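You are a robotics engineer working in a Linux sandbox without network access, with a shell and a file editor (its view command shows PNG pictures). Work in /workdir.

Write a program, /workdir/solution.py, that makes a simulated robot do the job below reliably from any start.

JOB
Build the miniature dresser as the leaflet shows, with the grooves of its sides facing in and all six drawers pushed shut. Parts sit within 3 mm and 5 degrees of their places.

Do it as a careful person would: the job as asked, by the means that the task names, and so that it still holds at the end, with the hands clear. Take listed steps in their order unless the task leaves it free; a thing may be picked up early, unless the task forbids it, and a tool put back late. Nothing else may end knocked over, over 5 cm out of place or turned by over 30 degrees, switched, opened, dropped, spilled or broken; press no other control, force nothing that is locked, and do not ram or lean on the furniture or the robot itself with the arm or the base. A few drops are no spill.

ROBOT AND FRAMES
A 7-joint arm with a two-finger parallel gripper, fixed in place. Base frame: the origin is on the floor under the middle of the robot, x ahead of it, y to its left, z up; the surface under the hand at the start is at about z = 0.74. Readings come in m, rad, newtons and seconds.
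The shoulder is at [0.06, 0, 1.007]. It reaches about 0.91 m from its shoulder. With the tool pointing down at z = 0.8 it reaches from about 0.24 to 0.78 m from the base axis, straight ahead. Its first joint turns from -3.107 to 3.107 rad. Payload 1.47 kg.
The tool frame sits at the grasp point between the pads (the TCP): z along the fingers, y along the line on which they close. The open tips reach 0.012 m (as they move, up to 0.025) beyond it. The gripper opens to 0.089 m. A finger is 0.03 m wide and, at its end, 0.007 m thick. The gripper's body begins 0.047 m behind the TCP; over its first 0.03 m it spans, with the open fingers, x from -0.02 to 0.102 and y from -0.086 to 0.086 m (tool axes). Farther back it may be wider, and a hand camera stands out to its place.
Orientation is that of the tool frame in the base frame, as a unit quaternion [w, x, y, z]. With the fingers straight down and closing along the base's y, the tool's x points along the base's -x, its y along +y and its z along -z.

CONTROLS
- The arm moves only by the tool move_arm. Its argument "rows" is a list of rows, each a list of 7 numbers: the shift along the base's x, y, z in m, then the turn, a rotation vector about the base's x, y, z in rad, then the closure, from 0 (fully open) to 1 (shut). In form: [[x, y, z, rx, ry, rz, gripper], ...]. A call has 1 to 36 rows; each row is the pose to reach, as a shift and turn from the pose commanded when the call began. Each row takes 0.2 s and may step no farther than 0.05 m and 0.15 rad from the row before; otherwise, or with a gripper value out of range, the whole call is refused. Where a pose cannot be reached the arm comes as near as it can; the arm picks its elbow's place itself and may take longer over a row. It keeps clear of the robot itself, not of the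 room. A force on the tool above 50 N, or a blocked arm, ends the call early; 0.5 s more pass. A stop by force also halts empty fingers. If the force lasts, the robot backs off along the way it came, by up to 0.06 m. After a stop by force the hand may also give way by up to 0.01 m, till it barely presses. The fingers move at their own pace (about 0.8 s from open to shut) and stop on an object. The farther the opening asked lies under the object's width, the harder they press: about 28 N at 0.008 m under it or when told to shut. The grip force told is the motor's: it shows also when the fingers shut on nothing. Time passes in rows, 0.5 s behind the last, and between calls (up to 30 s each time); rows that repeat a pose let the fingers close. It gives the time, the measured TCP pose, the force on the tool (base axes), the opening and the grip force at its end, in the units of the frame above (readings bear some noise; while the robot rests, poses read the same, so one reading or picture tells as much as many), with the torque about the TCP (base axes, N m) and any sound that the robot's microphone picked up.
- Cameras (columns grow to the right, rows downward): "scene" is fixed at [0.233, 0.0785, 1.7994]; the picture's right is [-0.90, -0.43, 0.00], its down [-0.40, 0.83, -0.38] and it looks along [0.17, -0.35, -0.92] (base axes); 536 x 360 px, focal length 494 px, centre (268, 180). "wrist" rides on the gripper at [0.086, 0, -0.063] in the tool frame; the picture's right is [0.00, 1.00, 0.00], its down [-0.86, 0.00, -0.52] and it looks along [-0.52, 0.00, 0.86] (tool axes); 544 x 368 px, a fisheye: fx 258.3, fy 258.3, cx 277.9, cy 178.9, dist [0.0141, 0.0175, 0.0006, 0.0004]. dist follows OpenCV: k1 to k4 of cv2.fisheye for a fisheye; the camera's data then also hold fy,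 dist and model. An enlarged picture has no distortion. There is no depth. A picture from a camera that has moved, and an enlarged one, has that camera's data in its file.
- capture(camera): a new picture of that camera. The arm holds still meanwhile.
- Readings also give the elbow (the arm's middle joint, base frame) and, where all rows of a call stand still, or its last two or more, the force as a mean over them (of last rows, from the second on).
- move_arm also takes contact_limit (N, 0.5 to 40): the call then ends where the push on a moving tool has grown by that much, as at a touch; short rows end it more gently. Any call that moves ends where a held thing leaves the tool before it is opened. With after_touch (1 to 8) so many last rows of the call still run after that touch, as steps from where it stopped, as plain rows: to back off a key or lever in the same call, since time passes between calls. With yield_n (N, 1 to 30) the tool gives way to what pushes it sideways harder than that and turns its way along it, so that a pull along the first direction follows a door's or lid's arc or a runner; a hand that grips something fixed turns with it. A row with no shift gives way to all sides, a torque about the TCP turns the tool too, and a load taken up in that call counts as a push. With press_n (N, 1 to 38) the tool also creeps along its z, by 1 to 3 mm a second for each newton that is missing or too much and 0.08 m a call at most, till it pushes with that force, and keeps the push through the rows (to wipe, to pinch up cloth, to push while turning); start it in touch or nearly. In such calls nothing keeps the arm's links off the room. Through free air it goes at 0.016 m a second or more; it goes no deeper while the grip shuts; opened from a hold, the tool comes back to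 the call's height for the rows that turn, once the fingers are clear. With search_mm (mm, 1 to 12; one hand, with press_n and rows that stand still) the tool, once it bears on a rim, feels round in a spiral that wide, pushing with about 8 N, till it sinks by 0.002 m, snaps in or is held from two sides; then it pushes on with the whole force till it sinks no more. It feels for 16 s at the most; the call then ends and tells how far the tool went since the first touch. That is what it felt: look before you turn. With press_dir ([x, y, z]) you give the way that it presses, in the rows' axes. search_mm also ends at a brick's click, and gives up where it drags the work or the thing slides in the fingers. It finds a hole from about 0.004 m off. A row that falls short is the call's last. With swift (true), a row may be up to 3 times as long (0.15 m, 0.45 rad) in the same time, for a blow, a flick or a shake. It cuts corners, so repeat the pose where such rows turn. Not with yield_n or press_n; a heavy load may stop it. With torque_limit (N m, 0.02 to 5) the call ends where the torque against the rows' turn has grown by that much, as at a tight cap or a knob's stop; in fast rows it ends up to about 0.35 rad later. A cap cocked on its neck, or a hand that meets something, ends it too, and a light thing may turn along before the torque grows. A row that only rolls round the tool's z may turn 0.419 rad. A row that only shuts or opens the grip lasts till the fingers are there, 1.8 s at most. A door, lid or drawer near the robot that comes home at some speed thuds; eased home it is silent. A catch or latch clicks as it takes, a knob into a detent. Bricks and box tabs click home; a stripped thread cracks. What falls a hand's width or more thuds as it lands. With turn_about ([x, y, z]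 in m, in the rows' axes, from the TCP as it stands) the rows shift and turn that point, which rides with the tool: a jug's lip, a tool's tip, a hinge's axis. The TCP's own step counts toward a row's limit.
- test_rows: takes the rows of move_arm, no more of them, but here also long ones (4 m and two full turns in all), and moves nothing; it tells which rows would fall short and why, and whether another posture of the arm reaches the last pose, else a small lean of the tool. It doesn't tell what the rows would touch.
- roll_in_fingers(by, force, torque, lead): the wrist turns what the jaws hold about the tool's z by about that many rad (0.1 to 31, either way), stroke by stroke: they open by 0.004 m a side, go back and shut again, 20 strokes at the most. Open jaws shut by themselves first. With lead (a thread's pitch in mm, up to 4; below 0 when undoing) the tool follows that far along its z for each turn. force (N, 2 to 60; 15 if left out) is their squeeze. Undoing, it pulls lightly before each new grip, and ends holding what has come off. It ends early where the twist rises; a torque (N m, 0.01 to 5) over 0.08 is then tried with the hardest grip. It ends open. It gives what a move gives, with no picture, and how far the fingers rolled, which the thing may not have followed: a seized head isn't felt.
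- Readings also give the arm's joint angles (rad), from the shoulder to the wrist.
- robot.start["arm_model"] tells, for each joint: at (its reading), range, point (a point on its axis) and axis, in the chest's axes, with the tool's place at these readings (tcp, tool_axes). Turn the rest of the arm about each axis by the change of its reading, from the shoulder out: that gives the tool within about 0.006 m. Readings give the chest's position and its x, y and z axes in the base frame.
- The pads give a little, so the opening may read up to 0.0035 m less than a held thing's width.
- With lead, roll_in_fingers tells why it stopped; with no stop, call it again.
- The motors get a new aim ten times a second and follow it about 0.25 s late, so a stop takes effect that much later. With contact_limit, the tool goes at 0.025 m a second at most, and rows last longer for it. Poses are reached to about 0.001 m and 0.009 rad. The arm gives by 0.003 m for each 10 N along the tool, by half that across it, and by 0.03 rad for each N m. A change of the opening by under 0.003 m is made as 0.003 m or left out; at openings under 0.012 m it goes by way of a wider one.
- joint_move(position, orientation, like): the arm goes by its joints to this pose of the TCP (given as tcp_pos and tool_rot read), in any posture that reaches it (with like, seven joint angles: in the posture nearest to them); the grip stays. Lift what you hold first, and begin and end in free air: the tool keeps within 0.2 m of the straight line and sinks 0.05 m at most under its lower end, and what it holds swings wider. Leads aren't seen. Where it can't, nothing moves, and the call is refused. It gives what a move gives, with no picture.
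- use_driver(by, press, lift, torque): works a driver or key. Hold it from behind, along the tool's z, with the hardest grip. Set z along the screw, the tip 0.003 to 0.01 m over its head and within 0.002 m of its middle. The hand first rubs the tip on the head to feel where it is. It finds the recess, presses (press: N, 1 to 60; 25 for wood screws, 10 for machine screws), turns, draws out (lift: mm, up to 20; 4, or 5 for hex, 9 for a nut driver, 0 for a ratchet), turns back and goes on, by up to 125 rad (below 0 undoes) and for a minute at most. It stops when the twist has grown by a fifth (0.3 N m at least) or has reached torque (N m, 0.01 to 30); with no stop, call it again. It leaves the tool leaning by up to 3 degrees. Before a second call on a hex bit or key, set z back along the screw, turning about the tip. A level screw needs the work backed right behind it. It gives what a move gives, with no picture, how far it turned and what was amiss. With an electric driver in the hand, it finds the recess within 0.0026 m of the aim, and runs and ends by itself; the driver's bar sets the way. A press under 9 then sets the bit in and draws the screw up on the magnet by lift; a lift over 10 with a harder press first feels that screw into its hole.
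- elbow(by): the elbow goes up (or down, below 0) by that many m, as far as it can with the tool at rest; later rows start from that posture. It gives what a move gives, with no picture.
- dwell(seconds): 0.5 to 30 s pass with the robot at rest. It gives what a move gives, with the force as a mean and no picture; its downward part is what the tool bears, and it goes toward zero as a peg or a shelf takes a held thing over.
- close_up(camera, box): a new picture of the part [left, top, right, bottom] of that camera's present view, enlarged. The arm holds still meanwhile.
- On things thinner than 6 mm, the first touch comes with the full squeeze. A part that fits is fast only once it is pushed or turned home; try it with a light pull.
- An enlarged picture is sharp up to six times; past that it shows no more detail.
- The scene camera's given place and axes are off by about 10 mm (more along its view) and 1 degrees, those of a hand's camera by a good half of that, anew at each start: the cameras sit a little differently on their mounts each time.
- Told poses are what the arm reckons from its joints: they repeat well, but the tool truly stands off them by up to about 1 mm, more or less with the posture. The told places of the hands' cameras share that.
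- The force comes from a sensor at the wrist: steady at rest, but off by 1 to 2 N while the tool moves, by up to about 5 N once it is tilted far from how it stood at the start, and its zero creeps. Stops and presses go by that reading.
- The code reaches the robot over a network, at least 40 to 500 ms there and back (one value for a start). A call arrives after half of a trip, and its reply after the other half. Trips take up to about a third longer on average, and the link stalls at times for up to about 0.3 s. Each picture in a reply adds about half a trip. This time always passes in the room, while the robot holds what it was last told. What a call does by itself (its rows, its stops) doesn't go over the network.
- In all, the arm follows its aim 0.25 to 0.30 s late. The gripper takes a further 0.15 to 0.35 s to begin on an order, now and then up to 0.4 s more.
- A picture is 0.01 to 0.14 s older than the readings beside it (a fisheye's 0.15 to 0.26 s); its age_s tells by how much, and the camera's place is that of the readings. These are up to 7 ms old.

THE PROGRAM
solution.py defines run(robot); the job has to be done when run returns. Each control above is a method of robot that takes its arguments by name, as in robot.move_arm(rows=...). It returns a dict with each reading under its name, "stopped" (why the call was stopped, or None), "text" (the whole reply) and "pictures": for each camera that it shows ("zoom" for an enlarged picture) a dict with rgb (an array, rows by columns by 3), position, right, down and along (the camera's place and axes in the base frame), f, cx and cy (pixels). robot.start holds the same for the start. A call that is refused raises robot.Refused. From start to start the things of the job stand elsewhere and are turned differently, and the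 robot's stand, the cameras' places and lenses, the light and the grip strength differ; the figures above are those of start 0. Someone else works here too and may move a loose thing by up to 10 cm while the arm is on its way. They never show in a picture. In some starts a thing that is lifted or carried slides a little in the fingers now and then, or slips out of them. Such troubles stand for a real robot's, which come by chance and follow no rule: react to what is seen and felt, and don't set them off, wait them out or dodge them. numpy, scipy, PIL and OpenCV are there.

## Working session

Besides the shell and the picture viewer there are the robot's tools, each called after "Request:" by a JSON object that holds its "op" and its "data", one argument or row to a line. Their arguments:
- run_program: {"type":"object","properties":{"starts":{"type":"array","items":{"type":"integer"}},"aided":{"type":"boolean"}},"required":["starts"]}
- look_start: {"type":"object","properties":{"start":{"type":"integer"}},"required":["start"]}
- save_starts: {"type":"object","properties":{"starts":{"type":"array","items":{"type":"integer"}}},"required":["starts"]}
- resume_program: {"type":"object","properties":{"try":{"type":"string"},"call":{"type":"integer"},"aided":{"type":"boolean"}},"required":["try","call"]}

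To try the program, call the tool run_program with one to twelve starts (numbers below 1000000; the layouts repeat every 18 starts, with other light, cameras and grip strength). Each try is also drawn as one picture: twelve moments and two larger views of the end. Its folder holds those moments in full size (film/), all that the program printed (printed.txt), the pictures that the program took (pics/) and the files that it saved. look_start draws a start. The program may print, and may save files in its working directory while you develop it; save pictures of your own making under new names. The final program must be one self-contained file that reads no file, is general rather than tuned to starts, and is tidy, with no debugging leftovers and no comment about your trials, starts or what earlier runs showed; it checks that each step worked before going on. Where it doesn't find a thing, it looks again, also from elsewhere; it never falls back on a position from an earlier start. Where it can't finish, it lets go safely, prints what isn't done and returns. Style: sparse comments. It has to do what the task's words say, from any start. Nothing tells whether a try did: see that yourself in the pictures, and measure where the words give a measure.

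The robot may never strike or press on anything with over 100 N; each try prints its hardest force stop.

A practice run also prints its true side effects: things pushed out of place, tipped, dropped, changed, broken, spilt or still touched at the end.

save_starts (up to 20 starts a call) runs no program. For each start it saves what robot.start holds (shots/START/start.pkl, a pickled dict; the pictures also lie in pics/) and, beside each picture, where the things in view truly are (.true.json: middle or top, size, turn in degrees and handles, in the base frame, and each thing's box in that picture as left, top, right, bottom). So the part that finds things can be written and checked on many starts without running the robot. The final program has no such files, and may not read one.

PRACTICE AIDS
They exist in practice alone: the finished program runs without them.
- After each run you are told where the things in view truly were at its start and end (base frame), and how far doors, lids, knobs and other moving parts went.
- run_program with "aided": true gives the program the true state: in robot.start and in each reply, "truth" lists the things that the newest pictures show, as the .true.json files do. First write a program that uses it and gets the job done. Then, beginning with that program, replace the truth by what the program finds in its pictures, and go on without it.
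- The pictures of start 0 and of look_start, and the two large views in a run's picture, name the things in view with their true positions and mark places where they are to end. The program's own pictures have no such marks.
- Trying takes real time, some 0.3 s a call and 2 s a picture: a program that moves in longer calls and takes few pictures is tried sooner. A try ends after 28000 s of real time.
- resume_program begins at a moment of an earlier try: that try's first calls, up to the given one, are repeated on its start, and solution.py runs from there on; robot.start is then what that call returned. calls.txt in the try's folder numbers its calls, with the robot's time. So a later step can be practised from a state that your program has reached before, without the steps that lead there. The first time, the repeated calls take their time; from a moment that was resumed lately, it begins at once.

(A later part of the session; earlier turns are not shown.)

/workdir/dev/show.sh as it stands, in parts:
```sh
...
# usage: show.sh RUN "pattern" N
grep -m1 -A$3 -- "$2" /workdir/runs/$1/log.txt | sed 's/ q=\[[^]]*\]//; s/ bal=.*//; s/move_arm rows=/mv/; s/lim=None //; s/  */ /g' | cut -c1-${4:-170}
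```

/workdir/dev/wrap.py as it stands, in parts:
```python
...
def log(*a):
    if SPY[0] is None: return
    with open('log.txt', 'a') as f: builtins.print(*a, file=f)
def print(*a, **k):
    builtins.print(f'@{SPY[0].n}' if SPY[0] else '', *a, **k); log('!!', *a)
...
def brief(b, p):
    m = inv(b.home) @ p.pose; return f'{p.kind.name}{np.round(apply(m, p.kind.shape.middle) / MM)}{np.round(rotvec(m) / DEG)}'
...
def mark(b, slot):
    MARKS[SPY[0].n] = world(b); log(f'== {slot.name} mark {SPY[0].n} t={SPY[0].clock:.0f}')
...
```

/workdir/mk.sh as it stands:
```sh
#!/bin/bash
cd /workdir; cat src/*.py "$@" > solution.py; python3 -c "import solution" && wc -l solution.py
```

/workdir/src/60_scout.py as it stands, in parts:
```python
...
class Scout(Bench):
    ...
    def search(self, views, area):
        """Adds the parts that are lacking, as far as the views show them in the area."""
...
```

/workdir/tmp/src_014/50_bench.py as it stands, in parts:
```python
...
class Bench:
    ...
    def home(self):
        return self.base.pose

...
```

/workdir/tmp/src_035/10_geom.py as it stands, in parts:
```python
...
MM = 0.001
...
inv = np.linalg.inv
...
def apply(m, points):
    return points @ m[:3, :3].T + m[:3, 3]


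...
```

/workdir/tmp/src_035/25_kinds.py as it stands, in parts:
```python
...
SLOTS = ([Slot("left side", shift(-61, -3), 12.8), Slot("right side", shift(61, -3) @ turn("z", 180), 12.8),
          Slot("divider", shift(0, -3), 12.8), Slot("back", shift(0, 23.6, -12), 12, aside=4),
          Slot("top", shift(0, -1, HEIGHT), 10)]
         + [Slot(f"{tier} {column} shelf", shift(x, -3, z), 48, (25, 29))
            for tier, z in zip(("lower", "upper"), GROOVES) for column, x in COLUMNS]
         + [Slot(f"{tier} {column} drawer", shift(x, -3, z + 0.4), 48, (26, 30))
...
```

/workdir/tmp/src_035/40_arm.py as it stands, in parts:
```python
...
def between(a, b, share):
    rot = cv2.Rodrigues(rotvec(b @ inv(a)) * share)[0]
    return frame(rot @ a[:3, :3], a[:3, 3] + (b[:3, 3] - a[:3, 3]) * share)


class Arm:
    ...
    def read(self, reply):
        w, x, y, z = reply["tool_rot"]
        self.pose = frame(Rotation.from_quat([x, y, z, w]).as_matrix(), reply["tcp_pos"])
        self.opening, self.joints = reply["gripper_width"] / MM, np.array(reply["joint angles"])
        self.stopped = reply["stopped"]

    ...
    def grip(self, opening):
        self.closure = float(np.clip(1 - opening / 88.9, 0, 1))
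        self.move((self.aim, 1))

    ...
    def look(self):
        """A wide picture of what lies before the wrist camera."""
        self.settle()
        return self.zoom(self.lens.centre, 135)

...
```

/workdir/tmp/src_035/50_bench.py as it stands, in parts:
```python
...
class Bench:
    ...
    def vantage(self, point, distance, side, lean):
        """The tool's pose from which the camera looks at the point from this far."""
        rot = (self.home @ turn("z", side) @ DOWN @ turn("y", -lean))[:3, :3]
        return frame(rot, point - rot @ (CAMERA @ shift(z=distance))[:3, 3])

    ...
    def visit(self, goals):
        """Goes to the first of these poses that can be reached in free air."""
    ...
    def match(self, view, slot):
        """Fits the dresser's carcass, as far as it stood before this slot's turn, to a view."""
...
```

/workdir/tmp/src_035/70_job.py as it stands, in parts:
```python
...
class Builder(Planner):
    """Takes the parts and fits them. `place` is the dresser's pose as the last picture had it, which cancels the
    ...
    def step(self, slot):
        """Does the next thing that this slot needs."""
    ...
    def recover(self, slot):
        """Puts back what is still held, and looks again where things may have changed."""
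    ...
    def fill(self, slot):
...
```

View /workdir/runs/035_start99/film.png

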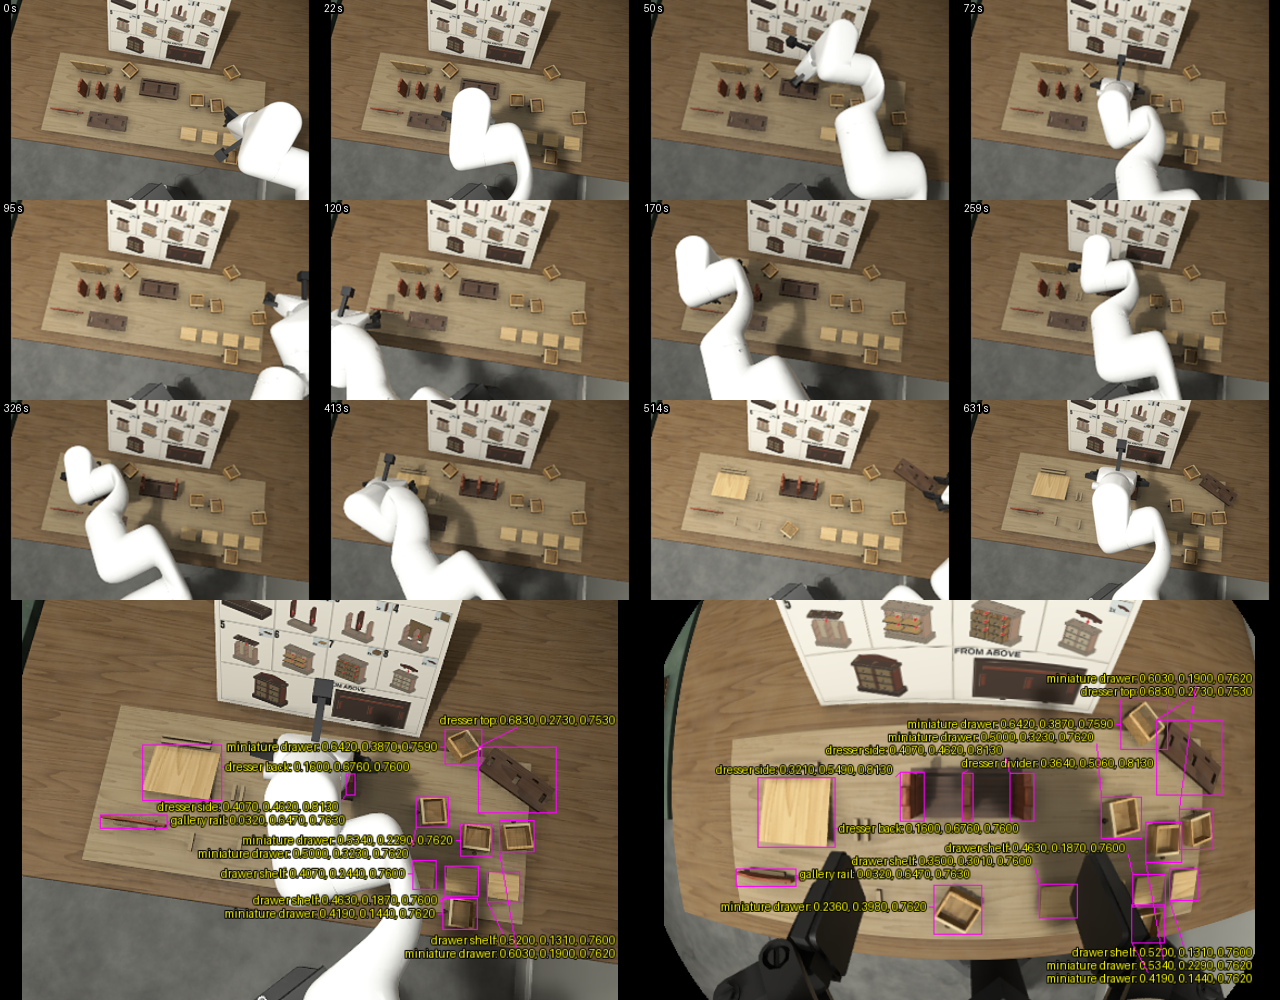

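```bash
cd /workdir && sed -n '/== back mark/,$p' runs/035_start99/log.txt | grep -v -E 'close_up|identify|judge (drawer|shelf|rail)' | sed 's/ q=\[[^]]*\]//; s/ bal=.*//; s/move_arm rows=/mv/; s/lim=None //; s/  */ /g' | cut -c1-200 | head -120
```

```text
== back mark 182 t=362
 take back[-270. 35. 31.][ -0. -180. -5.] cost 0.97 room 9 g [-31. 0. 93.] [ 0. 0. -1.] [ 1.36 1.02 -0.01 0.69 -0.03 1.38 2.14]
 route slack 1.22 z 160
 [183] mv22 t=369.3 p=[249.9 669.3 932.2] F=[0.5 0.3 0.2] w=56.4 
 [184] mv4 t=370.8 p=[218.1 689.9 929.1] F=[ 0.5 0.2 -0.1] w=56.4 
 planned [ 1.36 0.96 -0.01 0.72 -0.03 1.41 2.14]
 [185] joint_move rows=0 t=372.3 p=[217.7 689.9 928.4] F=[ 0.5 0.2 -0.5] w=56.4 
 [186] mv1 t=374.1 p=[218.8 698.1 901.6] F=[0.4 0.3 0.1] w=56.4 
 [187] mv1 t=375.6 p=[218.7 698.1 901.7] F=[0.4 0.3 0.1] w=22.4 
 fit 62 @189 back: d=[ 0. -1.09 -0. ][ 1.47 -0. -0.05] sup=0.69
 fit 63 @189 back: d=[ 0.74 0. -0.06][-0. -0.04 0. ] sup=0.70
 [190] mv11 lim=6.0 t=380.5 p=[220.2 698.7 841. ] F=[0.4 0.1 0.2] w=22.4 
 [191] mv1 t=382.0 p=[219.8 698.5 841.3] F=[-0.4 -0.5 0.3] w=4.0 
 [192] mv5 t=383.8 p=[220.5 698.2 865.9] F=[ 0.6 0.3 -0.3] w=4.0 
 fit 64 @194 back held: d=[-0. -0.47 -0.01][ 0.14 -0.01 -0.1 ] sup=0.68
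 fit 65 @194 back held: d=[-0.18 -0. -1.04][-0. 0.16 0. ] sup=0.72
 route slack 1.22 z 230
 [195] mv26 t=387.7 p=[213.9 668.9 996.6] F=[ 0.6 0.2 -0.1] w=0.0 STOP stopped in row 6: the held thing left the tool; the commanded pose is now the measured one
!! back: the arm was stopped on its way (stopped in row 6: the held thing left the tool; the commanded pose is now the measured one)
 route slack 1.23 z 228
 [196] mv16 t=391.9 p=[167. 712.3 960.4] F=[1. 0. 0.1] w=0.0 
 [197] mv1 t=393.8 p=[167.3 712.1 960.1] F=[0.9 0.2 0.2] w=88.8 
 route slack 1.22 z 192
 [200] mv6 t=397.3 p=[265.4 617.5 959.7] F=[ 0.7 0.4 -0.2] w=88.8 
 [203] mv5 t=400.7 p=[134.6 598.4 960.4] F=[1. 0.2 0.2] w=88.8 
 judge top[-175. -155. -6.][ -0. -180. -0.] 0.74 views 1 like 0.57
 judge back[-265. -26. -9.][ 0. -115. 139.] 0.56 views 3 like 0.81
 [206] mv3 t=411.6 p=[132.9 647.6 921.9] F=[0.9 0.1 0.1] w=88.8 
 judge back[-265. -26. -9.][-101. 0. -0.] 0.57 views 4 like 0.84
 FOUND 16 drawer[278. 107. -9.][ -7. 13. 124.] drawer[ 299. -221. -6.][ 0. -0. -90.] drawer[229. -35. -7.][ 1. -0. -79.] rail[-335. -137. -5.][ 0. -1. -180.] top[-175. -155. -6.][ -0. -180. -0.] shelf
 route slack 1.22 z 153
 [209] mv10 t=416.9 p=[ 339. 478.9 1040.6] F=[1.2 1. 0.6] w=88.8 
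 fit 66 @211 base+: d=[0.07 0.34 0.05][ 0. -0. -0.01] sup=0.66
 fit 67 @211 base+: d=[ 1.66 -0.13 -0.02][ 0.01 0.01 -1.06] sup=0.24
 fit 68 @211 base+: d=[12.96 -0.14 0.07][ 0. 0. -2.19] sup=0.59
 fit 69 @211 base+: d=[-1.38 0.12 -0.01][0.01 0. 1.19] sup=0.21
 fit 70 @211 base+: d=[-14.88 -0.22 0.09][0. 0.01 2.15] sup=0.62
 fit 71 @211 base+: d=[ 1.08 0.86 -0.03][-0.01 -0.01 0.16] sup=0.19
 fit 72 @211 base+: d=[ 1.08 1.01 -0.01][-0.01 -0.01 0.41] sup=0.18
== back mark 211 t=418
!! make room back
 take drawer[-125. 58. -7.][ 1. 0. -36.] cost 1.19 room 5 g [-0. -4. 32.] [ 0. 0.34 -0.94] [ 1.35 0.73 -0.07 1.44 -0.37 0.85 1.37]
 route slack 1.24 z 272
 [212] mv9 t=424.1 p=[303. 652. 889.7] F=[ 0.5 -0.1 -0.1] w=88.8 
 [213] mv2 t=426.1 p=[295.7 632.9 836.9] F=[ 0.6 -0.1 0.2] w=88.8 
 [214] mv1 t=427.6 p=[295.7 633. 837.1] F=[0.7 0.1 0. ] w=60.8 
 fit 73 @216 drawer: d=[ 0.11 -0.71 -0.3 ][-0.54 0.12 -0.11] sup=0.80
 [217] mv11 lim=6.0 t=434.1 p=[315.7 636.4 780.3] F=[0.5 0.2 0.1] w=60.8 
 [218] mv1 t=435.4 p=[315.9 636.4 780.5] F=[0.5 0.1 0. ] w=51.2 
 [219] mv6 t=437.4 p=[315.9 636.4 805.4] F=[ 0.5 0.1 -0.1] w=51.2 
 fit 74 @221 drawer held: d=[ 0.13 -0.59 0.17][ 0.01 0.29 -0.17] sup=0.67
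 fit 75 @221 drawer held: d=[ 0.13 -0.58 0.16][-0. 0.31 -0.19] sup=0.67
 set down [ -12.95 -166.45 -20. ]
 route slack 1.24 z 160
 [222] mv13 t=442.9 p=[237.2 397.8 928.5] F=[ 0.9 0.1 -0.1] w=50.8 
 [223] mv5 t=444.7 p=[237. 398. 805.5] F=[ 0.5 0.2 -0.2] w=50.8 
 fit 76 @225 drawer held: d=[-0.36 0.08 -0.05][0.01 0.07 0.14] sup=0.66
 fit 77 @225 drawer held: d=[-0.36 0.08 -0.05][0.03 0.07 0.16] sup=0.66
 [226] mv13 lim=4.0 t=449.9 p=[237.9 398.4 780.4] F=[ 0.5 -0.6 2.3] w=50.8 
 OFF [0.31 0.4 1.37] 0.24311464152811116
 [227] mv1 t=451.3 p=[237.6 397.8 779.3] F=[0.6 0.1 0.1] w=59.2 
 [228] mv8 t=453.7 p=[217.8 392.8 835.6] F=[ 0.9 0.2 -0.2] w=59.2 
== back mark 228 t=454
!! make room back
 take top[-175. -155. -6.][ -0. -180. -0.] cost 3.94 room 9 g [71. 0. 18.] [-0.71 0. -0.71] [ 0.94 0.25 0.02 2.32 1.19 0.84 -2.36]
 route slack 1.23 z 120
 [229] mv22 t=459.3 p=[214.9 442.2 888.2] F=[ 0.6 1.1 -0.5] w=59.2 
 [230] mv3 t=460.7 p=[215.2 442.1 818.3] F=[ 0.8 0.9 -0.2] w=59.2 
 [231] mv1 t=462.3 p=[214.8 441.1 817.9] F=[ 0.8 1. -0.1] w=76.0 
 fit 78 @233 top: d=[-0.57 -0.97 -0.39][ 0.14 -0.27 -0.03] sup=0.82
 [234] mv11 lim=6.0 t=467.2 p=[183.3 472. 776.6] F=[ 0.7 1.1 -0.1] w=76.0 
 [235] mv1 t=468.6 p=[183.4 471.9 776.6] F=[1.2 1. 0.3] w=58.0 
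 [236] mv6 t=470.6 p=[183.2 471.3 800.5] F=[ 1. 0.9 -0.9] w=58.0 
 fit 79 @238 top held: d=[-0.12 0.76 0.36][ 0.02 -0.09 -0.35] sup=0.83
 fit 80 @238 top held: d=[-0.18 0.76 0.42][-0.03 -0.04 -0.42] sup=0.83
 set down [390. 55. -20.]
 route slack 1.23 z 160
 [239] mv23 t=474.9 p=[252.5 487.7 940.2] F=[ 1. 1.3 -0.2] w=49.2 STOP stopped in row 8: the held thing left the tool; the commanded pose is now the measured one
!! back: the arm was stopped on its way (stopped in row 8: the held thing left the tool; the commanded pose is now the measured one)
 [240] mv2 t=476.2 p=[256.3 520.1 960.7] F=[ 0.4 1. -0.2] w=49.2 
 [241] mv1 t=477.7 p=[256. 520.1 960.6] F=[ 0.6 0.8 -0.1] w=88.8 
 [244] mv5 t=481.0 p=[360.4 447.5 960.7] F=[0.7 1. 0. ] w=88.8 
 route slack 1.22 z 192
 [247] mv6 t=484.6 p=[224.1 422.9 960.5] F=[0.5 0.9 0.1] w=88.8 
 judge top[-172. -157. -7.][ 0. 0. -2.] 0.62 views 2 like 0.83
 judge top[-172. -157. -7.][ 0. 0. -2.] 0.62 views 2 like 0.83
 FOUND 16 drawer[278. 107. -9.][ -7. 13. 124.] drawer[ 299. -221. -6.][ 0. -0. -90.] drawer[229. -35. -7.][ 1. -0. -79.] rail[-335. -137. -5.][ 0. -1. -180.] shelf[ 215. -159. -8.][-180. 0. 0.] drawer
 route slack 1.22 z 192
 [250] mv8 t=490.2 p=[ 396.3 479.9 1040.3] F=[ 0.5 1.2 -0.3] w=88.8 
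 fit 81 @252 base+: d=[-0.07 0.1 -0.08][ 0.02 0.01 -0.07] sup=0.73
 fit 82 @252 base+: d=[0.6 0.07 0.01][-0. 0.01 1.23] sup=0.27
 fit 83 @252 base+: d=[-12.95 -0.39 -0.07][0.01 0. 2.1 ] sup=0.66
 fit 84 @252 base+: d=[ 2. -0.15 -0.04][-0. 0. -1.12] sup=0.25
 fit 85 @252 base+: d=[12.81 -0.39 -0.07][ 0.01 0.01 -2.26] sup=0.65
 fit 86 @252 base+: d=[-0.75 -0.38 -0.01][-0.01 -0. 0.41] sup=0.14
 fit 87 @252 base+: d=[-12.87 -4.88 -0.07][0.01 0. 1.21] sup=0.26
== back mark 252 t=491
!! make room back
 take top[-172. -157. -7.][ 0. 0. -2.] cost 3.65 room 9 g [71. 0. 19.] [-0.71 0. -0.71] [ 0.96 0.22 0.01 2.37 1.24 0.81 -2.37]
 route slack 1.22 z 272
 [253] mv10 t=496.4 p=[212.2 434.6 848.5] F=[ 0.9 1.3 -0.1] w=88.8 
 [254] mv2 t=497.5 p=[212.5 435.2 818.4] F=[ 1.1 0.9 -0.3] w=88.8 
 [255] mv1 t=498.8 p=[212.2 435.1 818.5] F=[0.8 0.9 0. ] w=76.0 
 fit 88 @257 top: d=[-0.41 -0.54 0.46][-0.21 -0.24 -0. ] sup=0.81
 [258] mv12 lim=6.0 t=503.9 p=[182.4 466.7 776.5] F=[ 0.9 1. -0.1] w=76.0 
 [259] mv1 t=505.2 p=[182.4 466.8 776.6] F=[ 0.9 1.1 -0.1] w=58.0 
 [260] mv5 t=506.9 p=[182.8 466. 802.1] F=[ 0.8 0.9 -0.7] w=58.0 
 fit 89 @262 top held: d=[-0.06 0.59 0.34][ 0.19 0.09 -0.55] sup=0.83
 fit 90 @262 top held: d=[-0.15 0.6 0.43][ 0.16 0.15 -0.61] sup=0.83
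 set down [390. 55. -20.]
 route slack 1.23 z 160
 [263] mv23 t=514.4 p=[700.9 203.3 928.9] F=[ 1.2 0.6 -0.5] w=58.0 
 planned [-0.01 0.9 0.13 0.97 0.67 1.46 -1.89]
 [264] joint_move rows=0 t=515.9 p=[701.2 203.7 929.1] F=[ 1.5 0.6 -0.4] w=58.0 
 [265] mv5 t=517.8 p=[700.7 203.7 792.2] F=[ 1.3 0.7 -0.7] w=58.0 
 fit 91 @267 top held: d=[ 0.22 -0.06 0.22][0.05 0.12 0.09] sup=0.76
 fit 92 @267 top held: d=[ 0.2 -0.05 0.24][0.09 0.14 0.13] sup=0.76
 [268] mv13 lim=4.0 t=522.9 p=[701.4 203.4 767.6] F=[0.3 0.3 2.9] w=58.0 
 OFF [0.52 0.21 1.41] 0.5715387531099726
 [269] mv1 t=524.3 p=[701.3 203.7 765.5] F=[ 1.2 0.8 -0.2] w=66.4 
```

View /workdir/runs/035_start105/film.png

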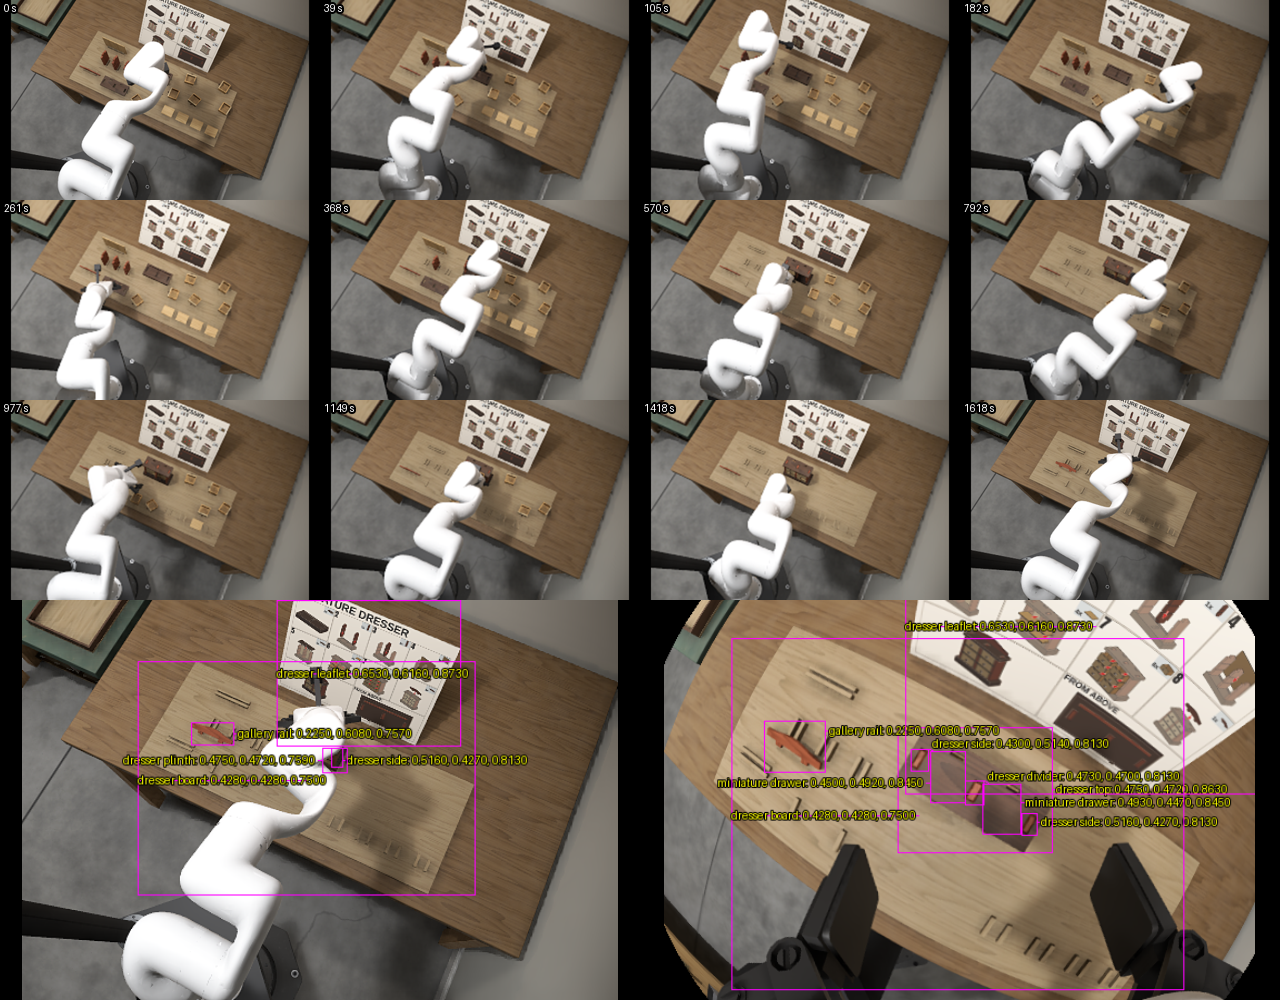

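```bash
cd /workdir && cat dev/drops.py | head -30; python3 - <<'E'
import os,re,collections
n=0; c=collections.Counter()
for r in sorted(os.listdir('runs')):
    p=f'runs/{r}/log.txt'
    if not os.path.exists(p): continue
    L=open(p).read().splitlines(); last=None; takes=0; ev=[]
    for l in L:
        m=re.match(r'\s+take (\w+)',l)
        if m: last=m.group(1); takes+=1; c['take '+last]+=1
        if 'STOP' in l and 'held thing left' in l: ev.append((takes,last,re.search(r'row (\d+)',l).group(1),re.search(r'p=\[([^]]*)\]',l).group(1).split()[-1])); c['drop '+str(last)]+=1
    if ev: print(r,takes,ev)
print(sorted(c.items()))
E
```

```text
# ---- fault injection (practice only)
DROP = dict(rng=None, slots=None, left=None)
_install, _move = Builder.install, Arm.move
def install(b, slot):
    if DROP['rng'] is None:
        rng = DROP['rng'] = np.random.default_rng(int(abs(b.home[0, 3] * 1e7)) % 100000)
        DROP['slots'] = {SLOTS[k] for k in WHICH(rng)}
    if slot in DROP['slots']:
        DROP['slots'].discard(slot); DROP['left'] = DROP['rng'].uniform(0.05, 0.95); DROP['name'] = slot.name; DROP['b'] = b
    try: return _install(b, slot)
    finally: DROP['left'] = None
def move(a, *legs, touch=None):
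    if DROP['left'] is None: return _move(a, *legs, touch=touch)
    share, DROP['left'] = DROP['left'], None
    n = max(1, int(share * len(legs) + 0.5))
    _move(a, *legs[:n], touch=touch)
    was = a.closure; a.grip(a.opening + 14); a.closure = was; _move(a, (a.aim, 1))
    print('DROP', DROP['name'], np.round(apply(inv(DROP['b'].home) @ a.pose @ DROP['b'].hold, DROP['b'].held.kind.shape.middle) / MM))
    a.stopped = 'dropped'
    return False
Builder.install, Arm.move = install, move
def WHICH(rng): return [rng.integers(0, 3), 4, rng.integers(5, 9), *rng.choice(np.arange(9, 15), 2, replace=False), 15]
014_start36 25 [(12, 'drawer', '4', '892.8'), (16, 'drawer', '14', '929.4')]
014_start46 17 [(16, 'drawer', '9', '813.1')]
017_start61 15 [(10, 'drawer', '7', '829.6')]
018_start84 21 [(8, 'shelf', '5', '799.1')]Traceback (most recent call last):
  File "<stdin>", line 10, in <module>
AttributeError: 'NoneType' object has no attribute 'group'
```

```bash
cd /workdir && python3 - <<'E'
import os,re,collections
n=0; c=collections.Counter()
for r in sorted(os.listdir('runs')):
    p=f'runs/{r}/log.txt'
    if not os.path.exists(p) or r[:3] not in ('014','016','018','019','032','035','034','033'): continue
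    L=open(p).read().splitlines(); last=None; takes=0; ev=[]
    for l in L:
        m=re.match(r'\s+take (\w+)',l)
        if m: last=m.group(1); takes+=1; c['take '+last]+=1
        if 'STOP' in l and 'held thing left' in l: ev.append((takes,last,re.search(r'p=\[([^]]*)\]',l).group(1).split()[-1])); c['drop '+str(last)]+=1
    n+=1
    if ev: print(r,takes,ev)
print(n,sorted(c.items()))
E
sed -n '/== rail mark/,$p' runs/035_start105/log.txt | grep -v -E 'close_up|judge (drawer|shelf)' | sed 's/ q=\[[^]]*\]//; s/ bal=.*//; s/move_arm rows=/mv/; s/lim=None //; s/  */ /g' | grep -v -E '^ \[|route|base\+' | cut -c1-160 | head -40; grep -n -B12 -A3 'no shelf can' runs/035_start105/log.txt | grep -v -E ' \[[0-9]+\] |route|base\+' | cut -c1-250 | head -20
```

```text
014_start36 25 [(12, 'drawer', '892.8'), (16, 'drawer', '929.4')]
014_start46 17 [(16, 'drawer', '813.1')]
018_start84 21 [(8, 'shelf', '799.1')]
018_start87 15 [(15, 'drawer', '923.9')]
019_start74 18 [(18, 'rail', '932.5')]
019_start76 20 [(7, 'shelf', '801.2'), (16, 'drawer', '928.')]
019_start86 17 [(15, 'drawer', '848.7')]
032_start92 18 [(10, 'drawer', '926.3')]
032_start96 30 [(14, 'drawer', '923.1'), (27, 'drawer', '931.'), (28, 'drawer', '935.6')]
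033_start90 7 [(5, 'back', '968.')]
033_start96 12 [(2, 'side', '1028.4')]
035_start104 19 [(8, 'shelf', '884.9'), (15, 'drawer', '929.5')]
035_start105 26 [(26, 'rail', '968.2')]
035_start99 8 [(4, 'back', '996.6'), (6, 'top', '940.2')]
54 [('drop back', 2), ('drop drawer', 11), ('drop rail', 2), ('drop shelf', 3), ('drop side', 1), ('drop top', 1), ('take back', 67), ('take divider', 53), ('take drawer', 321), ('take rail', 32), ('take shelf', 155), ('take side', 108), ('take top', 62)]
== rail mark 884 t=1464
 take rail[-335. -138. -5.][ 1. 3. -180.] cost 0.81 room 9 g [ 0. 0. 30.] [ 0. 0. -1.] [ 1.46 0.59 -0. 1.58 -0.03 0.94 -0.88]
 OFF [1.07 0.12 1.23] 0.1309156906799835
 fit 343 @889 rail: d=[ 0. -0.57 -0. ][-2.16 0. -0.1 ] sup=0.81
 fit 344 @889 rail: d=[ 0.47 0.01 -0.25][-0. 0.13 -0. ] sup=0.85
 fit 345 @894 rail held: d=[0. 0.01 0. ][ 0.24 0. -0.13] sup=0.69
 fit 346 @894 rail held: d=[0.44 0. 0.25][0. 0.09 0. ] sup=0.76
!! rail: the arm was stopped on its way (stopped in row 12: the held thing left the tool; the commanded pose is now the measured one)
 planned [ 0.95 0.15 0.02 1.97 0.63 1.02 -1.73]
 judge rail[-270. -79. -15.][-90. 1. 0.] 0.49 views 3 like 0.89
 identify rail[-270. -79. -14.][-90. 0. 0.] same=True
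 judge rail[-270. -79. -14.][-89. 0. 0.] 0.45 views 4 like 0.92
 FOUND 15
 planned [-0.15 0.37 0.05 1.67 0.59 1.09 -1.69]
 planned [ 0.74 -0.3 -0.08 2.52 0.59 0.54 -1.1 ]
 planned [ 1.22 -0.31 -0.04 2.6 0.18 0.32 -0.29]
 planned [ 1.5 0.04 -0. 2.23 -0.28 0.35 0.42]
 judge rail[-271. -80. -12.][-64. -0. -0.] 0.77 views 4 like 0.93
 identify rail[-271. -80. -12.][-63. -0. -0.] same=True
 judge rail[-271. -80. -12.][-63. -0. -0.] 0.77 views 4 like 0.93
 FOUND 16 rail[-271. -80. -12.][-63. -0. -0.]
== rail mark 946 t=1546
!! make room rail
!! rail: no rail can be brought to its place
 FOUND 16 rail[-271. -80. -12.][-63. -0. -0.]
== rail mark 958 t=1559
!! make room rail
!! rail: no rail can be brought to its place
 FOUND 16 rail[-271. -80. -12.][-63. -0. -0.]
== rail mark 970 t=1574
!! make room rail
!! rail: no rail can be brought to its place
 OFF [1.28 0.02 0.33] 0.3894667902981904
 planned [ 0.75 -0.14 -0.05 2.37 0.61 0.53 -1.08]
 FOUND 16 rail[-271. -80. -12.][-63. -0. -0.]
== rail mark 983 t=1588
!! make room rail
!! rail: no rail can be brought to its place
 FOUND 16 rail[-271. -80. -12.][-63. -0. -0.]
== rail mark 995 t=1601
812-  fit 195 @541 drawer held: d=[ 0.16 -0.63 -0.44][0.16 0.07 0.1 ] sup=0.70 bal=0.65 ev=103 n=490
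813-  set down [  47.05 -166.45  -20.  ]
817-  fit 196 @545 drawer held: d=[ 0.28 -0.02  0.27][-0.04  0.17  0.06] sup=0.72 bal=0.66 ev=107 n=493
818-  fit 197 @545 drawer held: d=[ 0.28 -0.02  0.27][-0.05  0.18  0.05] sup=0.72 bal=0.66 ev=107 n=493
822-== upper right shelf mark 548 t=949
823-!! make room upper right shelf
824:!! upper right shelf: no shelf can be brought to its place
827-   planned [ 1.01 -0.2   0.06  2.42 -0.65  0.64  1.28]
--
835-    judge drawer[  47. -167.   -7.][  0.   0. -30.] 0.76 views 3 like 0.61
836-  FOUND 16 drawer[ -41. -169.   -7.][  0.  -0. -90.] drawer[392. -21.  -7.][ 0.  0. 81.] rail[-335. -138.   -5.][  0.  -1. 180.] drawer[303.  55.  -7.][  0.  -0. -90.] drawer[301. -76.  -7.][ 0. -0. -0.] drawer[  47. -167.   -7.][  0.   0. -30.] 
845-== upper right shelf mark 562 t=966
846-!! make room upper right shelf
847:!! upper right shelf: no shelf can be brought to its place
```

```bash
cd /workdir && cat dev/resume.py; cat > dev/x_back.py <<'E'

# ---- fault injection (practice only)
DROP = dict(armed=True, left=None)
_install, _move = Builder.install, Arm.move
def install(b, slot):
    if slot.name == 'back' and DROP['armed']:
        DROP.update(armed=False, b=b, left=np.random.default_rng(int(abs(b.home[0, 3] * 1e7)) % 100000).uniform(-0.35, 0.95))
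    try: return _install(b, slot)
    finally: DROP['left'] = None
def move(a, *legs, touch=None):
    if DROP['left'] is None: return _move(a, *legs, touch=touch)
    share, DROP['left'] = DROP['left'], None
    if share < 0: _move(a, (between(a.aim, legs[0][0], 1 + 2 * share), 30))
    else: _move(a, *legs[:max(1, int(share * len(legs) + 0.5))], touch=touch)
    was = a.closure; a.grip(a.opening + 14); a.closure = was; _move(a, (a.aim, 1))
    print('DROP', np.round(apply(inv(DROP['b'].home) @ a.pose @ DROP['b'].hold, DROP['b'].held.kind.shape.middle) / MM))
    a.stopped = 'dropped'
    return False
Builder.install, Arm.move = install, move
def main(b):
    for slot in SLOTS[:3]: b.fill(slot)
    slot = SLOTS[3]; b.pick, b.failed, b.setbacks = None, [], 0
    try: b.step(slot)
    except Trouble: pass
    b.recover(slot); mark(b, slot)
    print([brief(b, p) for p in b.parts if p.kind.name == 'back'], len(b.parts))
    if b.visit(b.vantage(apply(b.home, np.array([-170, 0, -20]) * MM), 380, side, -8) for side in (0, 20, -20)):
        v = b.arm.look(); cv2.imwrite('landed.jpg', v.rgb[..., ::-1])
E
./mk.sh dev/wrap.py dev/x_back.py
```

```text
import sys,pickle
run,call=sys.argv[1],int(sys.argv[2])
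w=pickle.load(open(f'/workdir/runs/{run}/log.pkl','rb'))['marks'][call]
open('/workdir/solution.py','a').write(f'\nRESUME = {pickle.dumps(w)!r}\n')
2057 solution.py
```

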